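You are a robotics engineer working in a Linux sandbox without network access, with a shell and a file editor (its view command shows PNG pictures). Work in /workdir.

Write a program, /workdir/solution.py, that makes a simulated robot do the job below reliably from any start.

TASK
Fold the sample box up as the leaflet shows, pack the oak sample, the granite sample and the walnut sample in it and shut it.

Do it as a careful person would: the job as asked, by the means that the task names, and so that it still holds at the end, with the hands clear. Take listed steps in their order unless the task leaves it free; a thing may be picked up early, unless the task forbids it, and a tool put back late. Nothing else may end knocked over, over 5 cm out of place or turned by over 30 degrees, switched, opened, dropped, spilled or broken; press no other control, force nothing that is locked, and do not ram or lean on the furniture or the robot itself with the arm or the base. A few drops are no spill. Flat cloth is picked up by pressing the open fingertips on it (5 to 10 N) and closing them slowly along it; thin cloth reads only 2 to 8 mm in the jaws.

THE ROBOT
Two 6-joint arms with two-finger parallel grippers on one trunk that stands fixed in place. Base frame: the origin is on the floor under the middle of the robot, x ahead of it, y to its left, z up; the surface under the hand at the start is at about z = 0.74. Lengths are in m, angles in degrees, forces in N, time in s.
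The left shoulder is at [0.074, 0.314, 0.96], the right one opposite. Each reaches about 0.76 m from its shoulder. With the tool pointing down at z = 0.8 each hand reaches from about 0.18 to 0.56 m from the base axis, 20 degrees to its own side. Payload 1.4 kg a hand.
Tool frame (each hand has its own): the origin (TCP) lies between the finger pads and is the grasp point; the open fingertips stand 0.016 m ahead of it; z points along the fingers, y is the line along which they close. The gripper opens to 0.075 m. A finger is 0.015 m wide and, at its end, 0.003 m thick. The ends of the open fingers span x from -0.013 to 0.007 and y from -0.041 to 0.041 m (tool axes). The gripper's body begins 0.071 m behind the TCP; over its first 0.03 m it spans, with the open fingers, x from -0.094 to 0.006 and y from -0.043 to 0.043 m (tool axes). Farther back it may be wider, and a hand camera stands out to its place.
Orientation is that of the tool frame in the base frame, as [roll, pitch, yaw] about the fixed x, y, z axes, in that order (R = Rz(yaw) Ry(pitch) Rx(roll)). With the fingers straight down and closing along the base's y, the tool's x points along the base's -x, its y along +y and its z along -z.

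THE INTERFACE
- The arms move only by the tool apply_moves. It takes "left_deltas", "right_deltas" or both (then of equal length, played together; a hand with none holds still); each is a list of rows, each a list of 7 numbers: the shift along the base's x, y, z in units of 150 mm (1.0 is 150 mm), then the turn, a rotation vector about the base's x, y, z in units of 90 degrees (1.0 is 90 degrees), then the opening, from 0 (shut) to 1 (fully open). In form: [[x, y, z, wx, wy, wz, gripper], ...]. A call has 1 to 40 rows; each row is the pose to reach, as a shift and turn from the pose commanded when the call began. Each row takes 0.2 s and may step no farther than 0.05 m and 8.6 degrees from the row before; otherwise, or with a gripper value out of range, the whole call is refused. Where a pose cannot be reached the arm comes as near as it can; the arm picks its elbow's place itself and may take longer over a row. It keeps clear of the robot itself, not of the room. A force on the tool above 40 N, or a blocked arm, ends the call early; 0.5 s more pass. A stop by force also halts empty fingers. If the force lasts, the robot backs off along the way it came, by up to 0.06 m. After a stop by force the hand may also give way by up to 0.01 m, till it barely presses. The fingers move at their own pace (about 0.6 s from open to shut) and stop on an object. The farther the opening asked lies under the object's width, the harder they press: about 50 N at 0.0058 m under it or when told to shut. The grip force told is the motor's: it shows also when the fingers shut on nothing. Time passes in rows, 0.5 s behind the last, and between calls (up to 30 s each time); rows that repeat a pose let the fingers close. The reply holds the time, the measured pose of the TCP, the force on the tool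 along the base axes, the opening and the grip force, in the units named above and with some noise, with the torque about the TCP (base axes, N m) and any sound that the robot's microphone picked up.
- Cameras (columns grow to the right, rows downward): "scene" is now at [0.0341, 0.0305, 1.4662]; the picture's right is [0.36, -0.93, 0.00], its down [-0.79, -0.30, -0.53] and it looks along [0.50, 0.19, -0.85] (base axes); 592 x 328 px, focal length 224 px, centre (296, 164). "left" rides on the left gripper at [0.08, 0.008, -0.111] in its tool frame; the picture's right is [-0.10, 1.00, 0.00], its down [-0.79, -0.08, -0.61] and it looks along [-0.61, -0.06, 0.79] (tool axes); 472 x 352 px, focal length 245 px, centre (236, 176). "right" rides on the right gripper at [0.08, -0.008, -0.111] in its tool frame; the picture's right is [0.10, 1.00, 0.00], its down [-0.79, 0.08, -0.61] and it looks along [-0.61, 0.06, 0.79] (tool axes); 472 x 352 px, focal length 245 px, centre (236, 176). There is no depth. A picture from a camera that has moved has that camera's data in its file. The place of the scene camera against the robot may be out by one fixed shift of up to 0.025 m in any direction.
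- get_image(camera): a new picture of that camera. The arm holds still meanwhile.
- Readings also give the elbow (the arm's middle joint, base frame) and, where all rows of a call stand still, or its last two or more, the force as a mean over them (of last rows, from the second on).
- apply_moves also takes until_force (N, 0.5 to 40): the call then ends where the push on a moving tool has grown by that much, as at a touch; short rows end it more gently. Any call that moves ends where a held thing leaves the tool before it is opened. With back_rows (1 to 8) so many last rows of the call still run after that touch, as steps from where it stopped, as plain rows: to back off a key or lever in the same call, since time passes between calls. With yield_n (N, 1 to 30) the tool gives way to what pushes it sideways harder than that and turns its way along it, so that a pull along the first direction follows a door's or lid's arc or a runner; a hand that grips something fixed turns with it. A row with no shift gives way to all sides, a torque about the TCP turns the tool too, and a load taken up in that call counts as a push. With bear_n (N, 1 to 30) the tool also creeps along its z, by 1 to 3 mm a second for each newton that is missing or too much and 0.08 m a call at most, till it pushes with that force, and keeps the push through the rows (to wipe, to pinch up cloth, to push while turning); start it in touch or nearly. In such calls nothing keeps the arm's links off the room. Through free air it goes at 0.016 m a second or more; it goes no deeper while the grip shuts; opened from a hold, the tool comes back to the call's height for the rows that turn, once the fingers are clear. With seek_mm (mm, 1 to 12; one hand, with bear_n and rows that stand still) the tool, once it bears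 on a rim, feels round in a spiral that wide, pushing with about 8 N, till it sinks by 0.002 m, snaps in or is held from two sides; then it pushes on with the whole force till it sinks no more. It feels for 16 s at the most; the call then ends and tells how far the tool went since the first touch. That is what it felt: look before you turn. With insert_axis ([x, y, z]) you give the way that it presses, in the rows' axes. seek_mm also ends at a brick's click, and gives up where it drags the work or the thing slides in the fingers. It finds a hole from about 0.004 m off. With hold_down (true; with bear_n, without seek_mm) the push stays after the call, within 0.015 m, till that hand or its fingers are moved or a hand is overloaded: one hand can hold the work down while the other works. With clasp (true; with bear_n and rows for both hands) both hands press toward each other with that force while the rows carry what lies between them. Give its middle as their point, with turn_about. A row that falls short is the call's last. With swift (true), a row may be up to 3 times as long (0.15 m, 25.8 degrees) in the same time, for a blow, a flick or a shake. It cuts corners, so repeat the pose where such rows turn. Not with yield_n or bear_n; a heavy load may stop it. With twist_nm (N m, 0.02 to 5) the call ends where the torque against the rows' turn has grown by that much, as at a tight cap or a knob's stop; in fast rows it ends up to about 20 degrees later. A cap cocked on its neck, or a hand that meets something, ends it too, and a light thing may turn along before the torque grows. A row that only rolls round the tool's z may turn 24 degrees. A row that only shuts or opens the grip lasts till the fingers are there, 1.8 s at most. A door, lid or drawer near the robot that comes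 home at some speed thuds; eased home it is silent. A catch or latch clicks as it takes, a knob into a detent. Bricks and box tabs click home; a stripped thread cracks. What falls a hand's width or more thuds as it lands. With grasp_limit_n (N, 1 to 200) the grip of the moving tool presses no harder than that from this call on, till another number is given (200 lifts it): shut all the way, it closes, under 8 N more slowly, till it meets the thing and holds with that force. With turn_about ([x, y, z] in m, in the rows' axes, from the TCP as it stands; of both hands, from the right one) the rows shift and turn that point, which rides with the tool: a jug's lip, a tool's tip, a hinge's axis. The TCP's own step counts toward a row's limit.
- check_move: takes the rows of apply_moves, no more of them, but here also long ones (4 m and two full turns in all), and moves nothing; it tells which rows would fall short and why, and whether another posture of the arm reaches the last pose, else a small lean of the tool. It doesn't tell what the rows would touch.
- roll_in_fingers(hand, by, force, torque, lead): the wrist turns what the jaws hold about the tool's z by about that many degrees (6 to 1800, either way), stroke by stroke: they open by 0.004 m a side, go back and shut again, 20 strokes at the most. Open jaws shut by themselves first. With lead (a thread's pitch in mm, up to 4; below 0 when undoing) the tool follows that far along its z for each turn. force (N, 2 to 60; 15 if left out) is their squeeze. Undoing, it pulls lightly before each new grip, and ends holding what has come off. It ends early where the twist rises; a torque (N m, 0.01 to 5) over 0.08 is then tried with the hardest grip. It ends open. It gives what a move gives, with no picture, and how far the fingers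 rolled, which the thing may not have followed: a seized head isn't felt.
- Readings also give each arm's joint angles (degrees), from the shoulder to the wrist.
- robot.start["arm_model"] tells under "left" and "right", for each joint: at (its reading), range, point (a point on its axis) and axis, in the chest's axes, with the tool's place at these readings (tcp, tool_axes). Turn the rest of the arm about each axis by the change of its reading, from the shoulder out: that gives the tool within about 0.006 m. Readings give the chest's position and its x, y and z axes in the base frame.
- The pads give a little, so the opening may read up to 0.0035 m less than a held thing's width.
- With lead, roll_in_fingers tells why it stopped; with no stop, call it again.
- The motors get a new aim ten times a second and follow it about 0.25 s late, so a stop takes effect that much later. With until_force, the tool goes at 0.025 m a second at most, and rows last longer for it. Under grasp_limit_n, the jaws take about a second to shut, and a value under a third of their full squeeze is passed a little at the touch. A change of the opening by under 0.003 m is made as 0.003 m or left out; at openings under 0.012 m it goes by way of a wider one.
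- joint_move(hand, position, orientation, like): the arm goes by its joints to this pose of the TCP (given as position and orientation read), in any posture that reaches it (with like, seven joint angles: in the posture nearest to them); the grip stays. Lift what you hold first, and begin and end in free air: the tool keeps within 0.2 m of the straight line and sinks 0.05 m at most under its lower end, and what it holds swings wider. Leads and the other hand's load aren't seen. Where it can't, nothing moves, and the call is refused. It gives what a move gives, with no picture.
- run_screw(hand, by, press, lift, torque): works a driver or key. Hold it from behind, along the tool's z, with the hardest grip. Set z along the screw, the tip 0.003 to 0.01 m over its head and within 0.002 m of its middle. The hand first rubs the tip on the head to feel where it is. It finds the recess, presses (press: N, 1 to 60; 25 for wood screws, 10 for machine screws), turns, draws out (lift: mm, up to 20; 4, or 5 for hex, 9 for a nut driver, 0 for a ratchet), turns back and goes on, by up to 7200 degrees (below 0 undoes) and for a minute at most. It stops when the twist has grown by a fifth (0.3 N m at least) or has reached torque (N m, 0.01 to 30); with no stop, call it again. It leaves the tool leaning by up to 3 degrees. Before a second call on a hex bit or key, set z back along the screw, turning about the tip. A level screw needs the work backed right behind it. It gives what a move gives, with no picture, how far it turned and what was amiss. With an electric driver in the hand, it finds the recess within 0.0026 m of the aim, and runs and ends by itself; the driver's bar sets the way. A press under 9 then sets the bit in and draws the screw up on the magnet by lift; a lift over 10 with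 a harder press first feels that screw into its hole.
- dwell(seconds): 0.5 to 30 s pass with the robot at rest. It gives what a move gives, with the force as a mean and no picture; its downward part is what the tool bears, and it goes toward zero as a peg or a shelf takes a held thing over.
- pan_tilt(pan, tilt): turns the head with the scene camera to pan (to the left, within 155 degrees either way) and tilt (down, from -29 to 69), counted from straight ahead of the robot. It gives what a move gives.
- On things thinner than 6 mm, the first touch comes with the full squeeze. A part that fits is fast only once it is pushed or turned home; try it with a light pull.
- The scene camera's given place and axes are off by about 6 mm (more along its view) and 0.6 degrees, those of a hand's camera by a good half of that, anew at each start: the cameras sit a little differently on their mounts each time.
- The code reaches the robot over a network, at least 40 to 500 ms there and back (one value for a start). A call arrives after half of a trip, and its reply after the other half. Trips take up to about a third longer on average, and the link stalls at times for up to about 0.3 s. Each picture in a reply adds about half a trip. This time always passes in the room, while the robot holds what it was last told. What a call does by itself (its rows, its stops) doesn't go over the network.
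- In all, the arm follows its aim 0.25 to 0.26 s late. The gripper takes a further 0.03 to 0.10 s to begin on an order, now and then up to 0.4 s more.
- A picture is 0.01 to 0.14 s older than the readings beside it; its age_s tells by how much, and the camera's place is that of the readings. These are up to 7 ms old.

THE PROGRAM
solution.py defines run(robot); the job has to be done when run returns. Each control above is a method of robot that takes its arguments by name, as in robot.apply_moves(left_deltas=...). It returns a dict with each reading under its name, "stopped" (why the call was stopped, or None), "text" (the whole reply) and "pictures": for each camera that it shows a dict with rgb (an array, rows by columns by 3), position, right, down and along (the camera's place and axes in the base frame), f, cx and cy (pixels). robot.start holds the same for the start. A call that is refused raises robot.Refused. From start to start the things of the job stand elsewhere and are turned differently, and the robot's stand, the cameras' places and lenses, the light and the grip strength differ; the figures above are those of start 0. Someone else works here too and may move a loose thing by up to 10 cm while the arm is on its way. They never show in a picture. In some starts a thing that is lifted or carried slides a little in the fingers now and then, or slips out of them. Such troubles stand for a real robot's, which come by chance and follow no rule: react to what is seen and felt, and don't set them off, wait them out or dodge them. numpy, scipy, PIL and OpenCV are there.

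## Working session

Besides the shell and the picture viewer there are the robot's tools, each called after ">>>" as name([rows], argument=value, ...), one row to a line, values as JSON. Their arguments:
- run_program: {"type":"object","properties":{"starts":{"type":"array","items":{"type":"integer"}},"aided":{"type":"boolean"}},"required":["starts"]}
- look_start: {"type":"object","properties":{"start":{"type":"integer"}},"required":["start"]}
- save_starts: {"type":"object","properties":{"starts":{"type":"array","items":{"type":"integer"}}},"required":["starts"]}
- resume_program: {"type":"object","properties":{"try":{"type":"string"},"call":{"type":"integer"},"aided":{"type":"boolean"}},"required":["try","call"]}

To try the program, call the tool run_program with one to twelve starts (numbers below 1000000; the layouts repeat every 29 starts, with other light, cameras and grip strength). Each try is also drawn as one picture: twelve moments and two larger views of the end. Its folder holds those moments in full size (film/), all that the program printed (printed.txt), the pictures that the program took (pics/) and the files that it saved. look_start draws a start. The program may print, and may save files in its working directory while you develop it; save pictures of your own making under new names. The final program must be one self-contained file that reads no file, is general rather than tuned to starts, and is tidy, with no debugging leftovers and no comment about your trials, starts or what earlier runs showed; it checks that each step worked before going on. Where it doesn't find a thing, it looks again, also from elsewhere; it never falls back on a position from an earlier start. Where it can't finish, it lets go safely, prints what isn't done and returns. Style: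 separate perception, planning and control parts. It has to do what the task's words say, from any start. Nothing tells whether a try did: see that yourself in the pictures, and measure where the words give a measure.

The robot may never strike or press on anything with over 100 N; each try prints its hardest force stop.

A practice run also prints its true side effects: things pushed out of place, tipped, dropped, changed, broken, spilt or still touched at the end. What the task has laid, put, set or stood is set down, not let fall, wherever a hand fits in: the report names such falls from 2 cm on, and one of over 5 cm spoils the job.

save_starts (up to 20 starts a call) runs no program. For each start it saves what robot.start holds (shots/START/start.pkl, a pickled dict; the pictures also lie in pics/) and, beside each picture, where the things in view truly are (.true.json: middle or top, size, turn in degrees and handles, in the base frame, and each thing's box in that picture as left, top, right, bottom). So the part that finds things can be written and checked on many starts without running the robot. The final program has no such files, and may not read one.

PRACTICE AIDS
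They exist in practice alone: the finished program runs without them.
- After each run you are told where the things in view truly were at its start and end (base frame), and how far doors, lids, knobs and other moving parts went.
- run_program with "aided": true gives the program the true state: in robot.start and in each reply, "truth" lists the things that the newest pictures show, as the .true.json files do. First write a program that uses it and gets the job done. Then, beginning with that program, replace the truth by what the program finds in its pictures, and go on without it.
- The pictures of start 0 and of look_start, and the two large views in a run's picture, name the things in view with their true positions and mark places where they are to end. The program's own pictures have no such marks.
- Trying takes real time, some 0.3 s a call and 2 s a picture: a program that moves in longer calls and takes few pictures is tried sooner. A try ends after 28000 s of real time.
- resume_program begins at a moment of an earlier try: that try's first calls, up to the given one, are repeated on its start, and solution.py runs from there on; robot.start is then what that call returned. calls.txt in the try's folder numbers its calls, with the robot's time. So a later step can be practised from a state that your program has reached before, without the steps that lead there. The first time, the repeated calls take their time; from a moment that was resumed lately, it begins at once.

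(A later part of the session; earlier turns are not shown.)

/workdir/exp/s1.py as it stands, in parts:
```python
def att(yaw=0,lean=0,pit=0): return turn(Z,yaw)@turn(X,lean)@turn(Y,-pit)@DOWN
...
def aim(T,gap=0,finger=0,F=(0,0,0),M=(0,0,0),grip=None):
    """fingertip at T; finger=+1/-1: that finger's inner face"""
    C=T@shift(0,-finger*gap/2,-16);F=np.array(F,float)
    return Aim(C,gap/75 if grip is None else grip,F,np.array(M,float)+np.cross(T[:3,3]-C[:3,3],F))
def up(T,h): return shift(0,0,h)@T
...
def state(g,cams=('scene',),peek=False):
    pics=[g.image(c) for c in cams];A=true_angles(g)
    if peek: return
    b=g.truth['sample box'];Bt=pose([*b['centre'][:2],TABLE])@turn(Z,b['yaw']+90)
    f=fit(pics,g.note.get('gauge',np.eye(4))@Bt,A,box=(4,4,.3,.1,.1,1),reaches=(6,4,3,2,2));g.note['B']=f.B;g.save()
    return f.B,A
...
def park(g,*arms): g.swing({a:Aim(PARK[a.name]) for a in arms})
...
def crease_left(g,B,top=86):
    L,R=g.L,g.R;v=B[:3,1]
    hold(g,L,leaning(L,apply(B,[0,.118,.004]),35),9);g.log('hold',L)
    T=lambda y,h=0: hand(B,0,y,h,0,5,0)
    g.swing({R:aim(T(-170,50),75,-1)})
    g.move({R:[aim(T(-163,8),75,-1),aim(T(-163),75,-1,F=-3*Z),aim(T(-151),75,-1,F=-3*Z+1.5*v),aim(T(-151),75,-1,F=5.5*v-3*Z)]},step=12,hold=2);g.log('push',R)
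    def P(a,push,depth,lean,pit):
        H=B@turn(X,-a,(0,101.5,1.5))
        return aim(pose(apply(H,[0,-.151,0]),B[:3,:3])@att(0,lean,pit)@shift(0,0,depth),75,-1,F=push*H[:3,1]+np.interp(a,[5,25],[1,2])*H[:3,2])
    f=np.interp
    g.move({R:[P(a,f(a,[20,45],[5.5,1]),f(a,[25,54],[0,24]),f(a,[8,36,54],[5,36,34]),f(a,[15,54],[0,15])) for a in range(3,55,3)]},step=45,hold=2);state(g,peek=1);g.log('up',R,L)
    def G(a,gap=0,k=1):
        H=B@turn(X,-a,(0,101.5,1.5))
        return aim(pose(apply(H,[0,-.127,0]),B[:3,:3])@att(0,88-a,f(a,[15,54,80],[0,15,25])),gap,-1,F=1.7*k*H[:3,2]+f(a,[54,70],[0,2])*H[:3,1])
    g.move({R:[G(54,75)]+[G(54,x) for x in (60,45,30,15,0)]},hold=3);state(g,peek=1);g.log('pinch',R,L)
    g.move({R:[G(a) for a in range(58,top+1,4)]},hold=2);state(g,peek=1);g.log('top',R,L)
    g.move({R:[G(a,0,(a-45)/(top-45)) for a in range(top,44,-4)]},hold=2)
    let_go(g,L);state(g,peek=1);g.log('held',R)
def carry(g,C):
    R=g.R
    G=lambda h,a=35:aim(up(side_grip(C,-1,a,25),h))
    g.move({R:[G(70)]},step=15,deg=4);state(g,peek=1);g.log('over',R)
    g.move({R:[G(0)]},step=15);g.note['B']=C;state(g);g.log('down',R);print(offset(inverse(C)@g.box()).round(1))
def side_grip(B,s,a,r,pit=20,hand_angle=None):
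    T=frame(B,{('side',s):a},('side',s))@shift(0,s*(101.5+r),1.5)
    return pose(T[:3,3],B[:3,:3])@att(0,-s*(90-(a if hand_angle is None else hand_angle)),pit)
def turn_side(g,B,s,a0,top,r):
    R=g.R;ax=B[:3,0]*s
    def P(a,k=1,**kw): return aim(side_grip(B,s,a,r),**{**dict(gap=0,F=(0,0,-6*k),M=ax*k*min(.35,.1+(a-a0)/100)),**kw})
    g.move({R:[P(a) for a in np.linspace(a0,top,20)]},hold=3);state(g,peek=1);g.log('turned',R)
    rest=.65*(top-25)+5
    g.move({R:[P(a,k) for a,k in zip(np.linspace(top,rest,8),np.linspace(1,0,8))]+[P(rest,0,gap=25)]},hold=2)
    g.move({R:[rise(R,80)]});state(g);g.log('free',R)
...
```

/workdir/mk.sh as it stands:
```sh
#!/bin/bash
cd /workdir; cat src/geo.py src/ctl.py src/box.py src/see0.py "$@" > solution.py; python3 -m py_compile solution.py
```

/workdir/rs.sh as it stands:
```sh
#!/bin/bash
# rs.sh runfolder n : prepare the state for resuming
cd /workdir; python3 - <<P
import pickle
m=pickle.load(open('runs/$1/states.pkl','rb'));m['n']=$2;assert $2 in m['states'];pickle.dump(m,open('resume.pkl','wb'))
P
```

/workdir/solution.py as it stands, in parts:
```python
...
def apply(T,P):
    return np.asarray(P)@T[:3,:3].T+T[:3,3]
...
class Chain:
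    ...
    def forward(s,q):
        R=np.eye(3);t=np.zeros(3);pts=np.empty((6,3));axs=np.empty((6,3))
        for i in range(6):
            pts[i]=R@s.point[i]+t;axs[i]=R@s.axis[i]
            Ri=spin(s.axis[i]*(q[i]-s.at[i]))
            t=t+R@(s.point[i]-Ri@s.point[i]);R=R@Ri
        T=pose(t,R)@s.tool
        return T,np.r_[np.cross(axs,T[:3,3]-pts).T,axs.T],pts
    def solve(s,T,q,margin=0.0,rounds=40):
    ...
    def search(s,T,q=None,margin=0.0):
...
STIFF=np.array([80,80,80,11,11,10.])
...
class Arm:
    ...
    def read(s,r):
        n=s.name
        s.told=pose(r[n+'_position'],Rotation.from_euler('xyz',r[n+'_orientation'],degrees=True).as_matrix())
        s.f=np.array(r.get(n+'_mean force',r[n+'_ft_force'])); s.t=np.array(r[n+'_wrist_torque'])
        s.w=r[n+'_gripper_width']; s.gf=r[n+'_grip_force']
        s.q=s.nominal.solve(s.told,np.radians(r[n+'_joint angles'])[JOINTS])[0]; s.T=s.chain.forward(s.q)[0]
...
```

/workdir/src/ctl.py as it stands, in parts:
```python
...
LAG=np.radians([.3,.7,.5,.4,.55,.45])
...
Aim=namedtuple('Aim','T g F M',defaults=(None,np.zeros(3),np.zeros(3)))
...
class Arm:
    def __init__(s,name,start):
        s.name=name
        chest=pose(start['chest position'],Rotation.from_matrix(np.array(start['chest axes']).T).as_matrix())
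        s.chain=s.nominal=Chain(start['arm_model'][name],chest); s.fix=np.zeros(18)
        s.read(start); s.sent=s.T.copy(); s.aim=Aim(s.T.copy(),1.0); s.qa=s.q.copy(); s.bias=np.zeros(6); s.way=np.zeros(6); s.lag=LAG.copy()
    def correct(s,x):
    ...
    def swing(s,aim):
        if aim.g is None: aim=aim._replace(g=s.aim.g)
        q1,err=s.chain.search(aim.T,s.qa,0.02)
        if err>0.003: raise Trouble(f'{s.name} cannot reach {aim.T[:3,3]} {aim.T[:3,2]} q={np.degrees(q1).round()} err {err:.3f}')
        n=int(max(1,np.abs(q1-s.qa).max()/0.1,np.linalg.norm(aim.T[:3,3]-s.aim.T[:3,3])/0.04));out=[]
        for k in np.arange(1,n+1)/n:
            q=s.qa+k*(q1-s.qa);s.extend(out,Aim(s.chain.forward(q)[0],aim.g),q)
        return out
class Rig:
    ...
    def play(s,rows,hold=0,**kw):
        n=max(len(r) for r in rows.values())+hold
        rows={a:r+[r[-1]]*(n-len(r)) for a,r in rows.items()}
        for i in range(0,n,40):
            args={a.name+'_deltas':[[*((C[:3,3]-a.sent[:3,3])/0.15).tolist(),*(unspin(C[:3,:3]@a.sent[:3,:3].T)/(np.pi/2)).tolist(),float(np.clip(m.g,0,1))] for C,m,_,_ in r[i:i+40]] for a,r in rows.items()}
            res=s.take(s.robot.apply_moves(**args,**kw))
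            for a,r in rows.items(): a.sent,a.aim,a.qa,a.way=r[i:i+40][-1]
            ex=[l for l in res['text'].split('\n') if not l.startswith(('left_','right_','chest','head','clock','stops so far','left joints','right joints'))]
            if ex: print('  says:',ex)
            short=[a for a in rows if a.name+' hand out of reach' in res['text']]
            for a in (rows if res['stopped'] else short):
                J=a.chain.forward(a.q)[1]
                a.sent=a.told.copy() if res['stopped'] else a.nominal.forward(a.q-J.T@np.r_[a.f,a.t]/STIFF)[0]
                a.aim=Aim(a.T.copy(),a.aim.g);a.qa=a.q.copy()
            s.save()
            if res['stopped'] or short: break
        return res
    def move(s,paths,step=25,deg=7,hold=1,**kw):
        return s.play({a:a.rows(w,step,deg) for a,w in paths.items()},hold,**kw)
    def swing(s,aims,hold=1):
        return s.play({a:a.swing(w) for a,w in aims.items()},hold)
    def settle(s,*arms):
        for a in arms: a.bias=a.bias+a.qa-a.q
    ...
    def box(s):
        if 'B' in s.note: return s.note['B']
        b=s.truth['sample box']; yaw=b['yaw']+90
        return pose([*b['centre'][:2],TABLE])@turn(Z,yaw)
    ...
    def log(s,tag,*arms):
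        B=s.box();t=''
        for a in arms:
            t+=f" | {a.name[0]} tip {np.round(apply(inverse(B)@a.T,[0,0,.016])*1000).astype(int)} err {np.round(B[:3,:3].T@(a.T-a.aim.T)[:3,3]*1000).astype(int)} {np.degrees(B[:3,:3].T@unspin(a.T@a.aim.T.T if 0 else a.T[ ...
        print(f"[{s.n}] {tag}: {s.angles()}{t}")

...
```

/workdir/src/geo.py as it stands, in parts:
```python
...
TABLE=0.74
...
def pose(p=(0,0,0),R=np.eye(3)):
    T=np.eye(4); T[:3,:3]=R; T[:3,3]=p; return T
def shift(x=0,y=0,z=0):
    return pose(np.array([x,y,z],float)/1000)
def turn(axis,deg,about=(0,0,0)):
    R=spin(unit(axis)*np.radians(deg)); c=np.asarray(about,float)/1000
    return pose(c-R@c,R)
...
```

View /workdir/v/a.png

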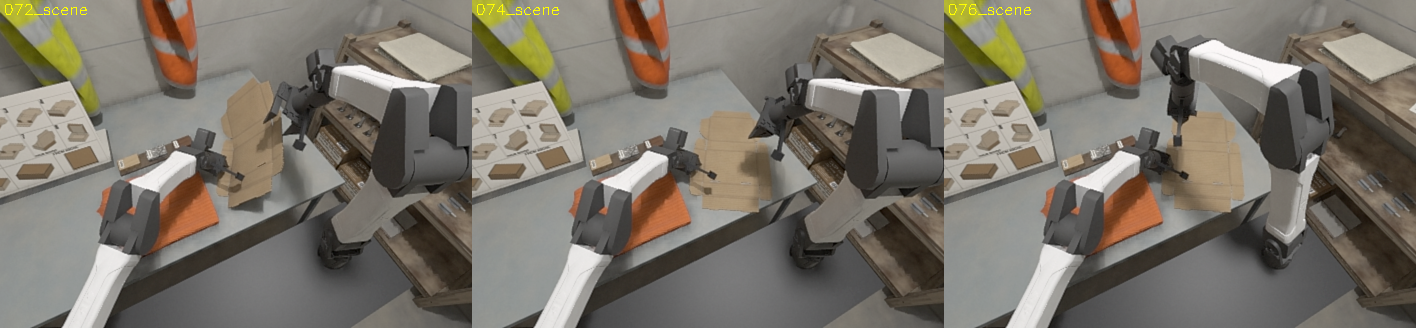

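```bash
cd /workdir; cat > exp/r.py <<'P'
def run(robot):
    g=Rig(robot);L,R=g.L,g.R;rng=np.random.default_rng(1);D=[]
    park(g,L,R)
    for a in (R,L):
        k=0
        while k<45:
            y=rng.uniform(-.4,-.15) if a is R else rng.uniform(-.2,.15)
            T=pose([rng.uniform(.3,.5),y,rng.uniform(.86,.97)])@(att(rng.uniform(-30,30),rng.uniform(-55,55),rng.uniform(0,35)) if a is R else att(rng.uniform(-30,30),rng.uniform(-55,0),rng.uniform(-10,35)))@turn(Z,rng.choice([0,0,90,-90]))
            try: r=g.swing({a:Aim(T,0)},hold=2)
            except Trouble: continue
            k+=1
            if 'out of reach' not in r['text']: D.append((a.name,a.qa.copy(),a.way.copy(),a.q.copy(),a.f,a.t))
        park(g,a)
    pickle.dump((D,R.nominal.__dict__,L.nominal.__dict__),open('grav.pkl','wb'))
P
./mk.sh exp/s1.py exp/r.py
```

```text
(no output)
```

>>> run_program(starts=[2,4])

```text
start 2: the program ran to its end; ended at 342 s after 93 calls; force stops 0; side effects: none; picture: runs/034_start2/film.png
truly, at the start (base frame, m): sample box middle [0.454, -0.297, 0.741], turned -126.0 degrees; oak sample middle [0.657, 0.135, 0.758], turned -178.0 degrees; sample box inside top [0.456, -0.298, 0.743], turned -126.0 degrees; granite sample middle [0.661, 0.029, 0.758], turned -178.0 degrees; walnut sample middle [0.665, -0.077, 0.758], turned -178.0 degrees; orange work t-shirt middle [0.437, 0.073, 0.751], its own corners (two of the hem, then the upper outer ends) [[0.392, 0.23, 0.749], [0.484, 0.23, 0.75], [0.537, 0.128, 0.75], [0.336, 0.128, 0.75]], the middle of its top edge [0.437, 0.256, 0.742], 28% lying open; sample box inner wall middle [0.328, -0.204, 0.741], turned to -0.0 degrees (shut 90.0, open 0.0); sample box wall top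 middle [0.35, -0.22, 0.741], turned to -0.0 degrees (shut 90.0, open 0.0); sample box front wall middle [0.373, -0.236, 0.741], turned to -0.0 degrees (shut 90.0, open 0.0); sample box right front ear middle [0.297, -0.337, 0.741], turned to -0.0 degrees (shut 90.0, open 0.0); sample box left front ear middle [0.447, -0.134, 0.741], turned to -0.0 degrees (shut 90.0, open 0.0); sample box right side middle [0.379, -0.398, 0.741], turned to 0.0 degrees (shut 90.0, open 0.0); sample box left side middle [0.529, -0.195, 0.741], turned to 0.0 degrees (shut 90.0, open 0.0); sample box back wall middle [0.536, -0.357, 0.741], turned to -0.0 degrees (shut 90.0, open 0.0); sample box right back ear middle [0.461, -0.458, 0.741], turned to 0.0 degrees (shut 90.0, open 0.0); sample box left back ear middle [0.61, -0.255, 0.741], turned to 0.0 degrees (shut 90.0, open 0.0)
truly, at the end (base frame, m): sample box middle [0.454, -0.297, 0.741], turned -126.0 degrees; oak sample middle [0.657, 0.135, 0.758], turned -178.0 degrees; sample box inside top [0.456, -0.298, 0.743], turned -126.0 degrees; granite sample middle [0.661, 0.029, 0.758], turned -178.0 degrees; walnut sample middle [0.665, -0.077, 0.758], turned -178.0 degrees; sample box right side middle [0.379, -0.398, 0.741], turned to 0.0 degrees (shut 90.0, open 0.0); sample box right front ear middle [0.297, -0.337, 0.741], turned to -0.0 degrees (shut 90.0, open 0.0); sample box right back ear middle [0.461, -0.458, 0.741], turned to 0.0 degrees (shut 90.0, open 0.0); sample box front wall middle [0.373, -0.236, 0.741], turned to -0.0 degrees (shut 90.0, open 0.0); sample box wall top middle [0.35, -0.22, 0.741], turned to -0.0 degrees (shut 90.0, open 0.0); sample box inner wall middle [0.328, -0.204, 0.741], turned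 to -0.0 degrees (shut 90.0, open 0.0); orange work t-shirt middle [0.437, 0.073, 0.751], its own corners (two of the hem, then the upper outer ends) [[0.392, 0.23, 0.749], [0.484, 0.23, 0.75], [0.537, 0.128, 0.75], [0.336, 0.128, 0.75]], the middle of its top edge [0.437, 0.256, 0.742], 28% lying open; sample box right lid wing middle [0.547, -0.509, 0.741], turned to 0.0 degrees (shut 90.0, open 0.0); sample box back wall middle [0.536, -0.357, 0.741], turned to -0.0 degrees (shut 90.0, open 0.0); sample box lid middle [0.613, -0.414, 0.741], turned to 0.0 degrees (shut 90.0, open 0.0)
truly, parts that move: sample box inner wall turns from 90 (shut) to 0 (open) degrees: -0 at the start, -0 to -0 on the way, -0 at the end; sample box wall top turns from 90 (shut) to 0 (open) degrees: -0 at the start, -0 to -0 on the way, -0 at the end; sample box front wall turns from 90 (shut) to 0 (open) degrees: -0 at the start, -0 to -0 on the way, -0 at the end; sample box right front ear turns from 90 (shut) to 0 (open) degrees: -0 at the start, -0 to -0 on the way, -0 at the end; sample box left front ear turns from 90 (shut) to 0 (open) degrees: -0 at the start, -0 to -0 on the way, -0 at the end; sample box right side turns from 90 (shut) to 0 (open) degrees: 0 at the start, 0 to 0 on the way, 0 at the end; sample box left side turns from 90 (shut) to 0 (open) degrees: 0 at the start, 0 to 0 on the way, 0 at the end; sample box back wall turns from 90 (shut) to 0 (open) degrees: -0 at the start, -0 to -0 on the way, -0 at the end

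start 4: the program ran to its end; ended at 362 s after 93 calls; force stops 0; side effects: none; picture: runs/034_start4/film.png
truly, at the start (base frame, m): sample box middle [0.455, -0.202, 0.741], turned -80.0 degrees; oak sample middle [0.58, 0.24, 0.758], turned -178.0 degrees; sample box inside top [0.456, -0.201, 0.743], turned -80.0 degrees; granite sample middle [0.583, 0.134, 0.758], turned -178.0 degrees; walnut sample middle [0.587, 0.028, 0.758], turned -178.0 degrees; sample box front wall middle [0.355, -0.219, 0.741], turned to -0.0 degrees (shut 90.0, open 0.0); sample box wall top middle [0.327, -0.223, 0.741], turned to -0.0 degrees (shut 90.0, open 0.0); sample box inner wall middle [0.301, -0.228, 0.741], turned to -0.0 degrees (shut 90.0, open 0.0); orange work t-shirt middle [0.387, 0.173, 0.751], its own corners (two of the hem, then the upper outer ends) [[0.342, 0.33, 0.749], [0.434, 0.33, 0.75], [0.487, 0.228, 0.75], [0.286, 0.228, 0.75]], the middle of its top edge [0.387, 0.356, 0.742], 28% lying open; sample box right front ear middle [0.375, -0.343, 0.741], turned to -0.0 degrees (shut 90.0, open 0.0); sample box right side middle [0.476, -0.326, 0.741], turned to 0.0 degrees (shut 90.0, open 0.0); sample box left front ear middle [0.332, -0.095, 0.741], turned to -0.0 degrees (shut 90.0, open 0.0); sample box left side middle [0.433, -0.077, 0.741], turned to 0.0 degrees (shut 90.0, open 0.0); sample box back wall middle [0.555, -0.184, 0.741], turned to -0.0 degrees (shut 90.0, open 0.0); sample box right back ear middle [0.575, -0.309, 0.741], turned to 0.0 degrees (shut 90.0, open 0.0); sample box left back ear middle [0.533, -0.06, 0.741], turned to 0.0 degrees (shut 90.0, open 0.0)
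truly, at the end (base frame, m): sample box middle [0.455, -0.202, 0.741], turned -80.0 degrees; oak sample middle [0.58, 0.24, 0.758], turned -178.0 degrees; sample box inside top [0.456, -0.201, 0.743], turned -80.0 degrees; granite sample middle [0.583, 0.134, 0.758], turned -178.0 degrees; walnut sample middle [0.587, 0.028, 0.758], turned -178.0 degrees; sample box right front ear middle [0.375, -0.343, 0.741], turned to -0.0 degrees (shut 90.0, open 0.0); orange work t-shirt middle [0.387, 0.173, 0.751], its own corners (two of the hem, then the upper outer ends) [[0.342, 0.33, 0.749], [0.434, 0.33, 0.75], [0.487, 0.228, 0.75], [0.286, 0.228, 0.75]], the middle of its top edge [0.387, 0.356, 0.742], 28% lying open; sample box inner wall middle [0.301, -0.228, 0.741], turned to -0.0 degrees (shut 90.0, open 0.0); sample box wall top middle [0.327, -0.223, 0.741], turned to -0.0 degrees (shut 90.0, open 0.0); sample box right side middle [0.476, -0.326, 0.741], turned to 0.0 degrees (shut 90.0, open 0.0); sample box front wall middle [0.355, -0.219, 0.741], turned to -0.0 degrees (shut 90.0, open 0.0); sample box right back ear middle [0.575, -0.309, 0.741], turned to 0.0 degrees (shut 90.0, open 0.0); sample board middle [0.583, 0.134, 0.744], turned -178.0 degrees
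truly, parts that move: sample box front wall turns from 90 (shut) to 0 (open) degrees: -0 at the start, -0 to -0 on the way, -0 at the end; sample box wall top turns from 90 (shut) to 0 (open) degrees: -0 at the start, -0 to -0 on the way, -0 at the end; sample box inner wall turns from 90 (shut) to 0 (open) degrees: -0 at the start, -0 to -0 on the way, -0 at the end; sample box right front ear turns from 90 (shut) to 0 (open) degrees: -0 at the start, -0 to -0 on the way, -0 at the end; sample box right side turns from 90 (shut) to 0 (open) degrees: 0 at the start, 0 to 0 on the way, 0 at the end; sample box left front ear turns from 90 (shut) to 0 (open) degrees: -0 at the start, -0 to -0 on the way, -0 at the end; sample box left side turns from 90 (shut) to 0 (open) degrees: 0 at the start, 0 to 0 on the way, 0 at the end; sample box back wall turns from 90 (shut) to 0 (open) degrees: -0 at the start, -0 to -0 on the way, -0 at the end
```

```bash
cd /workdir; cat > exp/g1.py <<'P'
exec(open('/workdir/solution.py').read())
for run_ in ('034_start2','034_start4'):
    D,dr,dl=pickle.load(open(f'runs/{run_}/grav.pkl','rb'))
    for name,d in (('right',dr),('left',dl)):
        c=Chain.__new__(Chain);c.__dict__=d
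        S=[x for x in D if x[0]==name];E=np.array([np.degrees(x[3]-x[1]) for x in S]);W=np.array([x[2] for x in S])
        def regs(q):
            T,J,pts=c.forward(q);ax=J[3:].T
            tq=lambda p,n:np.r_[np.cross(p-pts[:n],Z)[:, :].__mul__(ax[:n]).sum(1),np.zeros(6-n)]
            base=tq(pts[4],6)
            return np.array([tq(pts[2],2),tq(pts[3],3),base,tq(apply(T,[0,0,-.1]),6),tq(apply(T,[.1,0,-.1]),6)]).T/STIFF[:,None]
        A=np.array([np.c_[np.degrees(regs(x[1])),np.eye(6),np.diag(x[2])] for x in S])
        Js=np.array([c.forward(x[1])[1] for x in S])
        def tip(E): return np.sqrt((np.einsum('nij,nj->ni',Js[:,:3],np.radians(E))**2).mean(0))*1000
        print(run_,name,len(S),'rms',np.sqrt((E**2).mean(0)),'tip',tip(E))
        for lab,cols in (('grav',range(5)),('grav+const',range(11)),('grav+fric',[*range(5),*range(11,17)]),('all',range(17))):
            M=A[:,:,list(cols)].reshape(-1,len(cols));x=np.linalg.solve(M.T@M+1e-3*np.eye(len(cols)),M.T@E.ravel());r=E-(M@x).reshape(-1,6)
            print('  ',lab,np.sqrt((r**2).mean(0)).round(2),'tip',tip(r).round(1),x.round(2))
P
python3 exp/g1.py
```

```text
034_start2 right 45 rms [0.145 0.268 0.23  0.266 0.209 0.234] tip [0.868 0.785 1.268]
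   grav [0.15 0.25 0.23 0.27 0.21 0.23] tip [0.8 0.8 1.1] [-1.26  0.1  -0.07 -0.04 -0.05]
   grav+const [0.14 0.25 0.23 0.26 0.2  0.22] tip [0.8 0.8 1.1] [ 0.57 -1.81  0.22 -0.02 -0.06  0.02 -0.24 -0.26  0.11  0.03 -0.06]
   grav+fric [0.14 0.24 0.23 0.27 0.17 0.22] tip [0.7 0.7 0.9] [-0.63  0.22  0.06 -0.5   0.08  0.04  0.08 -0.    0.07  0.11  0.06]
   all [0.14 0.24 0.23 0.26 0.17 0.21] tip [0.7 0.7 0.9] [ 1.47 -1.44  0.3  -0.46  0.06  0.02 -0.17 -0.24  0.09  0.02 -0.05  0.04  0.09  0.01  0.06  0.11  0.06]
034_start2 left 45 rms [0.153 0.341 0.551 0.397 0.173 0.168] tip [1.136 1.125 1.171]
   grav [0.15 0.28 0.48 0.39 0.17 0.17] tip [1.2 0.9 1.4] [ 5.65 -1.53  0.32 -0.41  0.12]
   grav+const [0.15 0.29 0.47 0.39 0.17 0.17] tip [1.2 1.  1.5] [10.97 -6.25 -0.06 -0.41  0.11 -0.04 -0.88 -0.89 -0.13 -0.02  0.  ]
   grav+fric [0.12 0.27 0.4  0.36 0.17 0.16] tip [1.1 0.9 1.4] [ 4.76 -1.33  0.21 -0.18  0.05  0.09 -0.06 -0.28 -0.15  0.03  0.06]
   all [0.11 0.27 0.4  0.36 0.17 0.16] tip [1.1 0.9 1.3] [ 1.46  0.71  0.37 -0.26  0.06 -0.06  0.26  0.38  0.04 -0.01  0.02  0.1  -0.08 -0.29 -0.15  0.04  0.07]
034_start4 right 45 rms [0.171 0.249 0.223 0.227 0.224 0.228] tip [0.811 0.824 1.413]
   grav [0.17 0.23 0.23 0.22 0.22 0.23] tip [0.9 0.8 1.2] [-1.1   0.07  0.14 -0.46  0.12]
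   grav+const [0.17 0.23 0.22 0.22 0.22 0.23] tip [0.8 0.8 1.2] [ 1.68 -1.99 -0.01 -0.44  0.12  0.03 -0.32 -0.4  -0.05  0.02  0.02]
   grav+fric [0.17 0.21 0.23 0.21 0.2  0.23] tip [0.9 0.8 1. ] [-0.34  0.11  0.29 -0.89  0.26  0.02  0.09 -0.    0.06  0.09 -0.03]
   all [0.17 0.2  0.22 0.21 0.2  0.23] tip [0.9 0.8 1.1] [ 2.87 -1.61  0.12 -0.87  0.26  0.04 -0.21 -0.36 -0.06  0.01  0.03  0.02  0.12  0.01  0.06  0.09 -0.02]
034_start4 left 45 rms [0.148 0.298 0.467 0.389 0.172 0.194] tip [1.229 1.137 1.3  ]
   grav [0.15 0.27 0.43 0.37 0.19 0.2 ] tip [1.3 1.1 1.5] [ 3.93 -1.08  0.4  -0.51  0.11]
   grav+const [0.15 0.28 0.42 0.35 0.18 0.18] tip [1.3 1.1 1.5] [ 6.95 -2.69 -1.45 -0.19  0.03 -0.01 -0.66 -0.62 -0.6  -0.01 -0.1 ]
   grav+fric [0.13 0.27 0.38 0.34 0.16 0.2 ] tip [1.2 1.1 1.7] [ 3.4  -0.94  0.55 -0.7   0.17  0.07 -0.02 -0.2  -0.12  0.11  0.02]
   all [0.13 0.26 0.38 0.33 0.15 0.18] tip [1.3 1.1 1.6] [ 0.12  2.37 -0.8  -0.51  0.12 -0.02  0.19  0.31 -0.45 -0.01 -0.07  0.07 -0.05 -0.22 -0.09  0.1   0.01]
```

```bash
cd /workdir; python3 - <<'P'
s=open('src/ctl.py').read()
s=s.replace("s.way=np.zeros(6); s.lag=LAG.copy()","s.way=np.zeros(6); s.lag=LAG.copy(); s.lost=False")
s=s.replace("a.aim=Aim(a.T.copy(),a.aim.g);a.qa=a.q.copy()\n","a.aim=Aim(a.T.copy(),a.aim.g);a.qa=a.q.copy();a.lost=True\n")
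s=s.replace("for a in (rows if res['stopped'] else short):","for a in ((s.L,s.R) if res['stopped'] else short):")
s=s.replace("""        return s.play({a:a.swing(w) for a,w in aims.items()},hold)
""","""        lost=[a for a in aims if a.lost]
        for a in lost: a.lost=False
        res=s.play({a:a.swing(w) for a,w in aims.items()},hold+bool(lost))
        for a in lost:
            if not a.lost:
                W=a.nominal.forward(a.qa)[0];a.sent=pose(a.sent[:3,3]+a.told[:3,3]-W[:3,3],a.told[:3,:3]@W[:3,:3].T@a.sent[:3,:3]);s.move({a:[a.aim]})
        return res
""")
open('src/ctl.py','w').write(s)
s=open('exp/s1.py').read()
a=s.index('    f=np.interp');b=s.index('    def G(a,gap=0,k=1)')
s=s[:a]+'''    f=np.interp
    W=lambda a,push:P(a,push,0,f(a,[40,80],[5,-20]),f(a,[35,80],[0,25]))
    g.move({R:[W(a,f(a,[20,45],[5.5,4.5])) for a in range(4,81,4)]},step=45,hold=1);state(g,peek=1);g.log('up',R,L)
    g.move({R:[W(a,f(a,[15,45],[1.5,4.5])) for a in range(76,3,-6)]+[aim(T(-175,25),75,-1)]},step=45);state(g,peek=1);g.log('down',R,L)
    b=g.truth['sample box'];t=np.degrees(np.arcsin((b['centre'][2]-.7415)/.1015));print('t',t)
    V=lambda a,push=0,lift=2:P(a,push,22,35,f(a,[15,54],[0,15]),lift)
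    t=max(t,5)
    g.move({R:[Aim(shift(*(-30*v))@V(t,0,0).T),V(t,0,0),V(t,1,1)]+[V(a,f(a,[t,35],[2,0])) for a in np.linspace(t,54,10)[1:]]},step=25,hold=2);state(g,peek=1);g.log('hooked',R,L)
'''+s[b:]
s=s.replace("def P(a,push,depth,lean,pit):","def P(a,push,depth,lean,pit,lift=2):").replace("np.interp(a,[5,25],[1,2])*H","np.interp(a,[5,25],[.5,1])*lift*H")
open('exp/s1.py','w').write(s)
P
cat > exp/r.py <<'P'
def run(robot):
    g=Rig(robot);L,R=g.L,g.R;B=g.box()
    crease_left(g,B)
    carry(g,pose([.41,-.30,TABLE]))
    turn_side(g,g.box(),-1,35,150,25)
P
./mk.sh exp/s1.py exp/r.py
```

```text
(no output)
```

>>> resume_program(try="029_start2", call=48, aided=true)

```text
start 2: the program crashed; ended at 106 s after 4 calls; force stops 0; side effects: sample box right side is still touched; sample box left side is still touched; picture: runs/035_start2/film.png
truly, at the start (base frame, m): sample box middle [0.454, -0.297, 0.741], turned -126.0 degrees; oak sample middle [0.657, 0.135, 0.758], turned -178.0 degrees; sample box inside top [0.456, -0.298, 0.743], turned -126.0 degrees; granite sample middle [0.661, 0.029, 0.758], turned -178.0 degrees; walnut sample middle [0.665, -0.077, 0.758], turned -178.0 degrees; orange work t-shirt middle [0.437, 0.073, 0.751], its own corners (two of the hem, then the upper outer ends) [[0.392, 0.23, 0.749], [0.484, 0.23, 0.75], [0.537, 0.128, 0.75], [0.336, 0.128, 0.75]], the middle of its top edge [0.437, 0.256, 0.742], 28% lying open; sample box inner wall middle [0.328, -0.204, 0.741], turned to -0.0 degrees (shut 90.0, open 0.0); sample box wall top middle [0.35, -0.22, 0.741], turned to -0.0 degrees (shut 90.0, open 0.0); sample box front wall middle [0.373, -0.236, 0.741], turned to -0.0 degrees (shut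 90.0, open 0.0); sample box right front ear middle [0.297, -0.337, 0.741], turned to -0.0 degrees (shut 90.0, open 0.0); sample box left front ear middle [0.447, -0.134, 0.741], turned to -0.0 degrees (shut 90.0, open 0.0); sample box right side middle [0.379, -0.398, 0.741], turned to 0.0 degrees (shut 90.0, open 0.0); sample box left side middle [0.529, -0.195, 0.741], turned to 0.0 degrees (shut 90.0, open 0.0); sample box back wall middle [0.536, -0.357, 0.741], turned to -0.0 degrees (shut 90.0, open 0.0); sample box right back ear middle [0.461, -0.458, 0.741], turned to 0.0 degrees (shut 90.0, open 0.0); sample box left back ear middle [0.61, -0.255, 0.741], turned to 0.0 degrees (shut 90.0, open 0.0)
truly, at the end (base frame, m): sample box middle [0.425, -0.306, 0.742], turned -125.0 degrees; oak sample middle [0.657, 0.135, 0.758], turned -178.0 degrees; sample box inside top [0.426, -0.307, 0.743], turned -125.0 degrees; granite sample middle [0.661, 0.029, 0.758], turned -178.0 degrees; walnut sample middle [0.665, -0.077, 0.758], turned -178.0 degrees; sample box left side middle [0.497, -0.203, 0.741], turned to -0.0 degrees (shut 90.0, open 0.0); sample box right side middle [0.353, -0.41, 0.741], turned to -0.0 degrees (shut 90.0, open 0.0); sample box left front ear middle [0.413, -0.144, 0.742], turned to 0.0 degrees (shut 90.0, open 0.0); sample box right back ear middle [0.435, -0.467, 0.742], turned to 0.0 degrees (shut 90.0, open 0.0); sample box right front ear middle [0.269, -0.351, 0.742], turned to 0.0 degrees (shut 90.0, open 0.0); sample box left back ear middle [0.58, -0.261, 0.742], turned to 0.0 degrees (shut 90.0, open 0.0); sample box front wall middle [0.342, -0.248, 0.742], turned to 0.0 degrees (shut 90.0, open 0.0); sample box back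 wall middle [0.508, -0.364, 0.742], turned to 0.0 degrees (shut 90.0, open 0.0); sample box wall top middle [0.319, -0.232, 0.742], turned to -0.0 degrees (shut 90.0, open 0.0); sample box inner wall middle [0.297, -0.217, 0.742], turned to -0.0 degrees (shut 90.0, open 0.0); sample box right lid wing middle [0.523, -0.516, 0.742], turned to 0.0 degrees (shut 90.0, open 0.0)
truly, parts that move: sample box inner wall turns from 90 (shut) to 0 (open) degrees: -0 at the start, -0 to -0 on the way, -0 at the end; sample box wall top turns from 90 (shut) to 0 (open) degrees: -0 at the start, -0 to -0 on the way, -0 at the end; sample box front wall turns from 90 (shut) to 0 (open) degrees: -0 at the start, -0 to -0 on the way, 0 at the end; sample box right front ear turns from 90 (shut) to 0 (open) degrees: -0 at the start, -0 to -0 on the way, 0 at the end; sample box left front ear turns from 90 (shut) to 0 (open) degrees: -0 at the start, -0 to -0 on the way, 0 at the end; sample box right side turns from 90 (shut) to 0 (open) degrees: 0 at the start, 0 to 0 on the way, -0 at the end; sample box left side turns from 90 (shut) to 0 (open) degrees: 0 at the start, 0 to 0 on the way, -0 at the end; sample box back wall turns from 90 (shut) to 0 (open) degrees: -0 at the start, -0 to -0 on the way, 0 at the end
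[50] hold: box [0.425, -0.307, 0.741] -35.0 t0  | l tip [ -6 115   0] err [-6 -3 -4] [0 1 0] F [ 1  0 11] w0
[52] push: box [0.425, -0.306, 0.742] -35.0 t0  | r tip [  -1 -111    4] err [-1  3  1] [1 0 0] F [-4 -7  5] w75
Traceback (most recent call last):
  File "solution.py", line 446, in run
    crease_left(g,B)
    ~~~~~~~~~~~^^^^^
  File "solution.py", line 402, in crease_left
    g.move({R:[W(a,f(a,[20,45],[5.5,4.5])) for a in range(4,81,4)]},step=45,hold=1);state(g,peek=1);g.log('up',R,L)
    ~~~~~~^^^^^^^^^^^^^^^^^^^^^^^^^^^^^^^^^^^^^^^^^^^^^^^^^^^^^^^^^^^^^^^^^^^^^^^^^
  File "solution.py", line 177, in move
    return s.play({a:a.rows(w,step,deg) for a,w in paths.items()},hold,**kw)
                     ~~~~~~^^^^^^^^^^^^
  File "solution.py", line 112, in rows
    if err>0.003: raise Trouble(f'{s.name} cannot reach {m.T[:3,3]} {m.T[:3,2]} q={np.degrees(q).round()} err {err:.3f}')
                  ^^^^^^^^^^^^^^^^^^^^^^^^^^^^^^^^^^^^^^^^^^^^^^^^^^^^^^^^^^^^^^^^^^^^^^^^^^^^^^^^^^^^^^^^^^^^^^^^^^^^^^^
<run_path>.Trouble: right cannot reach [ 0.47  -0.234  0.989] [ 0.16  -0.449 -0.879] q=[ 16.  41.  48.  87. 119.  45.] err 0.024
```

```bash
cd /workdir; ls runs | tail -3; cat > exp/k0.py <<'P'
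exec(open('/workdir/solution.py').read())
_st=pickle.load(open('/workdir/shots/2/start.pkl','rb'))
R=Arm('right',_st);L=Arm('left',_st)
def reach(arm,a):
    q,e=arm.chain.search(a.T if hasattr(a,'g') else a,None,0.05);return e<.002,np.degrees(q).round()
P
cat > exp/k1.py <<'P'
exec(open('/workdir/exp/k0.py').read())
for c,yaw in (((.425,-.307),-35),((.38,-.307),-35),((.41,-.2),10),((.38,-.25),0)):
    B=pose([*c,TABLE])@turn(Z,yaw);print(c,yaw)
    for a in (40,55,70,80):
        H=B@turn(X,-a,(0,101.5,1.5))
        print('  ',a,{lean:[p for p in range(0,50,5) if reach(R,aim(pose(apply(H,[0,-.151,0]),B[:3,:3])@att(0,lean,p),75,-1))[0]][:1] for lean in (25,15,5,-5,-15,-25)})
P
python3 exp/k1.py
```

```text
034_start2
034_start4
035_start2
(0.425, -0.307) -35
   40 {25: [0], 15: [0], 5: [0], -5: [0], -15: [0], -25: [0]}
   55 {25: [0], 15: [0], 5: [0], -5: [0], -15: [5], -25: [10]}
   70 {25: [0], 15: [0], 5: [5], -5: [10], -15: [20], -25: [25]}
   80 {25: [0], 15: [0], 5: [10], -5: [20], -15: [30], -25: [35]}
(0.38, -0.307) -35
   40 {25: [0], 15: [0], 5: [0], -5: [0], -15: [0], -25: [0]}
   55 {25: [0], 15: [0], 5: [0], -5: [0], -15: [0], -25: [5]}
   70 {25: [0], 15: [0], 5: [0], -5: [5], -15: [15], -25: [25]}
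   80 {25: [0], 15: [0], 5: [5], -5: [15], -15: [25], -25: [35]}
(0.41, -0.2) 10
   40 {25: [0], 15: [0], 5: [0], -5: [0], -15: [0], -25: [0]}
   55 {25: [0], 15: [0], 5: [0], -5: [0], -15: [0], -25: [0]}
   70 {25: [5], 15: [5], 5: [5], -5: [5], -15: [10], -25: [10]}
   80 {25: [5], 15: [5], 5: [5], -5: [10], -15: [15], -25: [15]}
(0.38, -0.25) 0
   40 {25: [0], 15: [0], 5: [0], -5: [0], -15: [0], -25: [0]}
   55 {25: [0], 15: [0], 5: [0], -5: [0], -15: [0], -25: [0]}
   70 {25: [0], 15: [0], 5: [0], -5: [0], -15: [5], -25: [10]}
   80 {25: [0], 15: [0], 5: [5], -5: [5], -15: [10], -25: [15]}
```

```bash
cd /workdir; sed -i 's/f(a,\[40,80\],\[5,-20\]),f(a,\[35,80\],\[0,25\])/f(a,[40,80],[5,-6]),f(a,[40,80],[0,24])/' exp/s1.py; ./mk.sh exp/s1.py exp/r.py
```

```text
(no output)
```

>>> resume_program(try="029_start2", call=48, aided=true)

```text
start 2: the program ran to its end; ended at 150 s after 27 calls; force stops 0; side effects: none; picture: runs/036_start2/film.png
truly, at the start (base frame, m): sample box middle [0.454, -0.297, 0.741], turned -126.0 degrees; oak sample middle [0.657, 0.135, 0.758], turned -178.0 degrees; sample box inside top [0.456, -0.298, 0.743], turned -126.0 degrees; granite sample middle [0.661, 0.029, 0.758], turned -178.0 degrees; walnut sample middle [0.665, -0.077, 0.758], turned -178.0 degrees; orange work t-shirt middle [0.437, 0.073, 0.751], its own corners (two of the hem, then the upper outer ends) [[0.392, 0.23, 0.749], [0.484, 0.23, 0.75], [0.537, 0.128, 0.75], [0.336, 0.128, 0.75]], the middle of its top edge [0.437, 0.256, 0.742], 28% lying open; sample box inner wall middle [0.328, -0.204, 0.741], turned to -0.0 degrees (shut 90.0, open 0.0); sample box wall top middle [0.35, -0.22, 0.741], turned to -0.0 degrees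 (shut 90.0, open 0.0); sample box front wall middle [0.373, -0.236, 0.741], turned to -0.0 degrees (shut 90.0, open 0.0); sample box right front ear middle [0.297, -0.337, 0.741], turned to -0.0 degrees (shut 90.0, open 0.0); sample box left front ear middle [0.447, -0.134, 0.741], turned to -0.0 degrees (shut 90.0, open 0.0); sample box right side middle [0.379, -0.398, 0.741], turned to 0.0 degrees (shut 90.0, open 0.0); sample box left side middle [0.529, -0.195, 0.741], turned to 0.0 degrees (shut 90.0, open 0.0); sample box back wall middle [0.536, -0.357, 0.741], turned to -0.0 degrees (shut 90.0, open 0.0); sample box right back ear middle [0.461, -0.458, 0.741], turned to 0.0 degrees (shut 90.0, open 0.0); sample box left back ear middle [0.61, -0.255, 0.741], turned to 0.0 degrees (shut 90.0, open 0.0)
truly, at the end (base frame, m): sample box middle [0.395, -0.291, 0.742], turned -92.0 degrees; oak sample middle [0.657, 0.135, 0.758], turned -178.0 degrees; sample box inside top [0.397, -0.291, 0.743], turned -92.0 degrees; granite sample middle [0.661, 0.029, 0.758], turned -178.0 degrees; walnut sample middle [0.665, -0.077, 0.758], turned -178.0 degrees; sample box right side middle [0.392, -0.398, 0.766], turned to 78.0 degrees (shut 90.0, open 0.0); sample box right front ear middle [0.29, -0.398, 0.765], turned to -7.4 degrees (shut 90.0, open 0.0); sample box right back ear middle [0.493, -0.404, 0.765], turned to -7.5 degrees (shut 90.0, open 0.0); sample box front wall middle [0.294, -0.288, 0.742], turned to 0.3 degrees (shut 90.0, open 0.0); sample box back wall middle [0.497, -0.294, 0.742], turned to 0.1 degrees (shut 90.0, open 0.0); sample box wall top middle [0.266, -0.287, 0.742], turned to 0.0 degrees (shut 90.0, open 0.0); sample box inner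 wall middle [0.239, -0.287, 0.742], turned to -0.0 degrees (shut 90.0, open 0.0); sample box right lid wing middle [0.592, -0.413, 0.742], turned to -0.0 degrees (shut 90.0, open 0.0); sample box left side middle [0.399, -0.169, 0.755], turned to 32.0 degrees (shut 90.0, open 0.0); sample box lid middle [0.593, -0.297, 0.742], turned to -0.1 degrees (shut 90.0, open 0.0); sample box left front ear middle [0.297, -0.166, 0.755], turned to 1.1 degrees (shut 90.0, open 0.0)
truly, parts that move: sample box inner wall turns from 90 (shut) to 0 (open) degrees: -0 at the start, -0 to -0 on the way, -0 at the end; sample box wall top turns from 90 (shut) to 0 (open) degrees: -0 at the start, -0.1 to -0 on the way, 0 at the end; sample box front wall turns from 90 (shut) to 0 (open) degrees: -0 at the start, -0.1 to 1.3 on the way, 0.3 at the end; sample box right front ear turns from 90 (shut) to 0 (open) degrees: -0 at the start, -17.3 to 0.1 on the way, -7.4 at the end; sample box left front ear turns from 90 (shut) to 0 (open) degrees: -0 at the start, -0 to 4.4 on the way, 1.1 at the end; sample box right side turns from 90 (shut) to 0 (open) degrees: 0 at the start, -0.2 to 145.8 on the way, 78 at the end; sample box left side turns from 90 (shut) to 0 (open) degrees: 0 at the start, 0 to 65.4 on the way, 32 at the end; sample box back wall turns from 90 (shut) to 0 (open) degrees: -0 at the start, -0.4 to 14.1 on the way, 0.1 at the end
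[50] hold: box [0.425, -0.307, 0.741] -35.0 t0  | l tip [ -6 115   0] err [-5 -3 -3] [0 1 0] F [ 7 -1 10] w0
[52] push: box [0.425, -0.307, 0.741] -35.0 t0  | r tip [  -1 -112    4] err [-1  2  1] [ 0  0 -1] F [-3 -7  4] w75
[54] up: box [0.428, -0.308, 0.746] -33.0 t2 LS=2 | r tip [ -3 112 236] err [ -3  18 -10] [3 1 0] F [-1 -3 -1] w75 | l tip [ -6 116   0] err [-6 -2 -4] [-1  1  0] F [ 2  1 12] w0
[56] down: box [0.428, -0.308, 0.745] -33.0 t2 LS=2 | r tip [  -6 -136   27] err [-6  1 -1] [1 1 0] F [ 3  0 -3] w75 | l tip [ -6 116   0] err [-6 -2 -4] [-1  1  0] F [ 1  1 11] w0
t 1.9761082857156147
[58] hooked: box [0.448, -0.275, 0.825] -36.0 t52 RS=5 LS=51 BW=14 | r tip [  3  -7 210] err [-3 -2  1] [0 1 0] F [-1 -3 -3] w75 | l tip [ -5 116   2] err [-5 -2 -2] [-1  1  0] F [-1  0 12] w0
[60] pinch: box [0.448, -0.272, 0.828] -37.0 t54 LFE=2 LS=52 BW=13 | r tip [  1 -32 190] err [1 2 5] [ 1 -1  1] F [3 0 1] w2 | l tip [ -5 115   3] err [-5 -2 -1] [-1  1  0] F [ 0  1 11] w0
[62] top: box [0.463, -0.246, 0.847] -45.0 t71 LFE=4 RS=27 LS=65 BW=10 | r tip [ -7  44 227] err [ -7 -38  -2] [-9  2  1] F [ -3 -13   1] w2 | l tip [ -4 118   8] err [-4  1  4] [-3  1 -1] F [-1  4 12] w0
[66] held: box [0.439, -0.269, 0.825] -29.0 t36 RS=12 LS=32 BW=3 | r tip [  5 -59 164] err [ 5 -1 -1] [ 0 -2  0] F [0 1 0] w2
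[68] over: box [0.408, -0.306, 0.778] -3.0 t19 RS=15 LS=32 | r tip [  49 -107   88] err [-2  2  2] [ 1  1 -1] F [-7  2  1] w2
[70] down: box [0.405, -0.298, 0.744] -2.0 t1 RS=32 LS=32 | r tip [   6 -127   21] err [-3  4  5] [ 2  1 -1] F [-3  3  2] w2
[-3.9  9.5  0.1 -0.  -0.  -2.3]
[72] turned: box [0.398, -0.29, 0.741] -2.0 t0 RFE=-17 RS=146 LS=32 RBE=-17 | r tip [  1 -77  17] err [1 2 3] [ 0 -1  0] F [-5 -3 13] w3
[75] free: box [0.395, -0.291, 0.742] -2.0 t0 RFE=-7 RS=78 LS=32 RBE=-8 | r tip [   8 -109  106] err [ 0  0 -1] [0 0 0] F [ 2  0 -3] w25
```

```bash
cd /workdir; cat > exp/lay.py <<'P'
import json,glob,numpy as np
LAY={}
for n in range(29):
    T={}
    for f in glob.glob(f'/workdir/shots/{n}/**/*.true.json',recursive=True):
        j=json.load(open(f));j=j if isinstance(j,list) else j.get('things',j)
        for t in j: T[t['name']]=t
    sh=[t for k,t in T.items() if 'shirt' in k];S=[T[k+' sample'] for k in ('oak','granite','walnut') if k+' sample' in T]
    c=T['granite sample']['centre'];a=np.radians((T['granite sample']['yaw']+90)%180-90);d=np.array([-np.sin(a),np.cos(a)])
    end=np.array(c[:2])-.15*d;b=T['sample box']
    LAY[n]=dict(shirt=sh[0]['centre'] if sh else None,end=end,mid=c[:2],box=b['centre'][:2],yaw=b['yaw']+90,byaw=np.degrees(a))
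if __name__=='__main__':
    for n,l in LAY.items(): print(n,'shirt',l['shirt'] and l['shirt'][:2],'board end',l['end'].round(2),round(l['byaw']),'box',np.round(l['box'],2),l['yaw'])
P
python3 exp/lay.py
```

```text
0 shirt [0.387, 0.223] board end [0.57 0.13] -5 box [ 0.41 -0.08] -7.0
1 shirt [0.437, 0.073] board end [ 0.68 -0.12] 0 box [ 0.47 -0.3 ] -12.0
2 shirt [0.437, 0.073] board end [ 0.67 -0.12] 2 box [ 0.45 -0.3 ] -36.0
3 shirt [0.337, 0.173] board end [ 0.54 -0.03] -2 box [ 0.44 -0.26] -20.0
4 shirt [0.387, 0.173] board end [ 0.59 -0.02] 2 box [ 0.46 -0.2 ] 10.0
5 shirt None board end [ 0.53 -0.17] -1 box [ 0.34 -0.36] 10.0
6 shirt [0.387, 0.173] board end [0.57 0.02] 0 box [ 0.4  -0.19] -25.0
7 shirt None board end [ 0.66 -0.11] 1 box [ 0.42 -0.23] -24.0
8 shirt [0.337, 0.173] board end [0.55 0.02] 3 box [ 0.41 -0.18] -18.0
9 shirt None board end [ 0.63 -0.03] 18 box [ 0.32 -0.21] -7.0
10 shirt [0.337, 0.223] board end [0.56 0.03] -7 box [ 0.4  -0.21] -25.0
11 shirt [0.337, 0.073] board end [ 0.53 -0.11] -2 box [ 0.44 -0.33] 9.0
12 shirt [0.337, 0.173] board end [ 0.55 -0.03] -2 box [ 0.45 -0.27] -19.0
13 shirt [0.337, 0.073] board end [ 0.58 -0.13] 6 box [ 0.4  -0.34] 9.0
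14 shirt None board end [ 0.54 -0.12] -10 box [ 0.37 -0.26] -22.0
15 shirt [0.337, 0.123] board end [ 0.59 -0.07] 8 box [ 0.41 -0.22] -8.0
16 shirt [0.387, 0.073] board end [ 0.57 -0.08] 0 box [ 0.46 -0.27] -19.0
17 shirt [0.437, 0.223] board end [0.62 0.03] -2 box [ 0.45 -0.13] -30.0
18 shirt [0.387, 0.173] board end [0.6  0.01] 6 box [ 0.49 -0.2 ] -35.0
19 shirt None board end [ 0.55 -0.12] -3 box [ 0.31 -0.26] -17.0
20 shirt None board end [ 0.57 -0.04] -1 box [ 0.42 -0.23] -19.0
21 shirt [0.337, 0.073] board end [ 0.53 -0.06] 1 box [ 0.44 -0.37] -23.0
22 shirt [0.337, 0.223] board end [0.54 0.03] -12 box [ 0.4 -0.2] -37.0
23 shirt None board end [ 0.54 -0.07] -1 box [ 0.45 -0.28] 1.0
24 shirt None board end [ 0.58 -0.03] 1 box [ 0.38 -0.15] -29.0
25 shirt None board end [ 0.56 -0.07] -2 box [ 0.43 -0.27] 6.0
26 shirt [0.337, 0.123] board end [ 0.62 -0.07] 10 box [ 0.4  -0.27] -2.0
27 shirt [0.337, 0.173] board end [ 0.59 -0.03] 0 box [ 0.41 -0.26] -11.0
28 shirt None board end [ 0.53 -0.01] 1 box [ 0.45 -0.28] 2.0
```

```bash
cd /workdir; cat >> exp/s1.py <<'P'
def fork_side(g,B,s,a,r=25):
    R=g.R;G=side_grip(B,s,a,r,hand_angle=max(a,35))
    g.swing({R:aim(up(G@shift(0,0,-45),50),26)})
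    g.move({R:[aim(G@shift(0,0,-45),26),aim(G,26)]},hold=1);g.log('fork',R)
    g.move({R:[aim(G,0)]},hold=4);g.log('pinch',R)
P
cat > exp/r.py <<'P'
def run(robot):
    g=Rig(robot);L,R=g.L,g.R
    for s,top in ((-1,156),(1,156)):
        park(g,R);B,A=state(g);a=A['side',s]
        fork_side(g,B,s,a)
        turn_side(g,B,s,max(a,35),top,25)
    park(g,R);B,A=state(g)
P
./mk.sh exp/s1.py exp/r.py; ./rs.sh 036_start2 75
```

```text
(no output)
```

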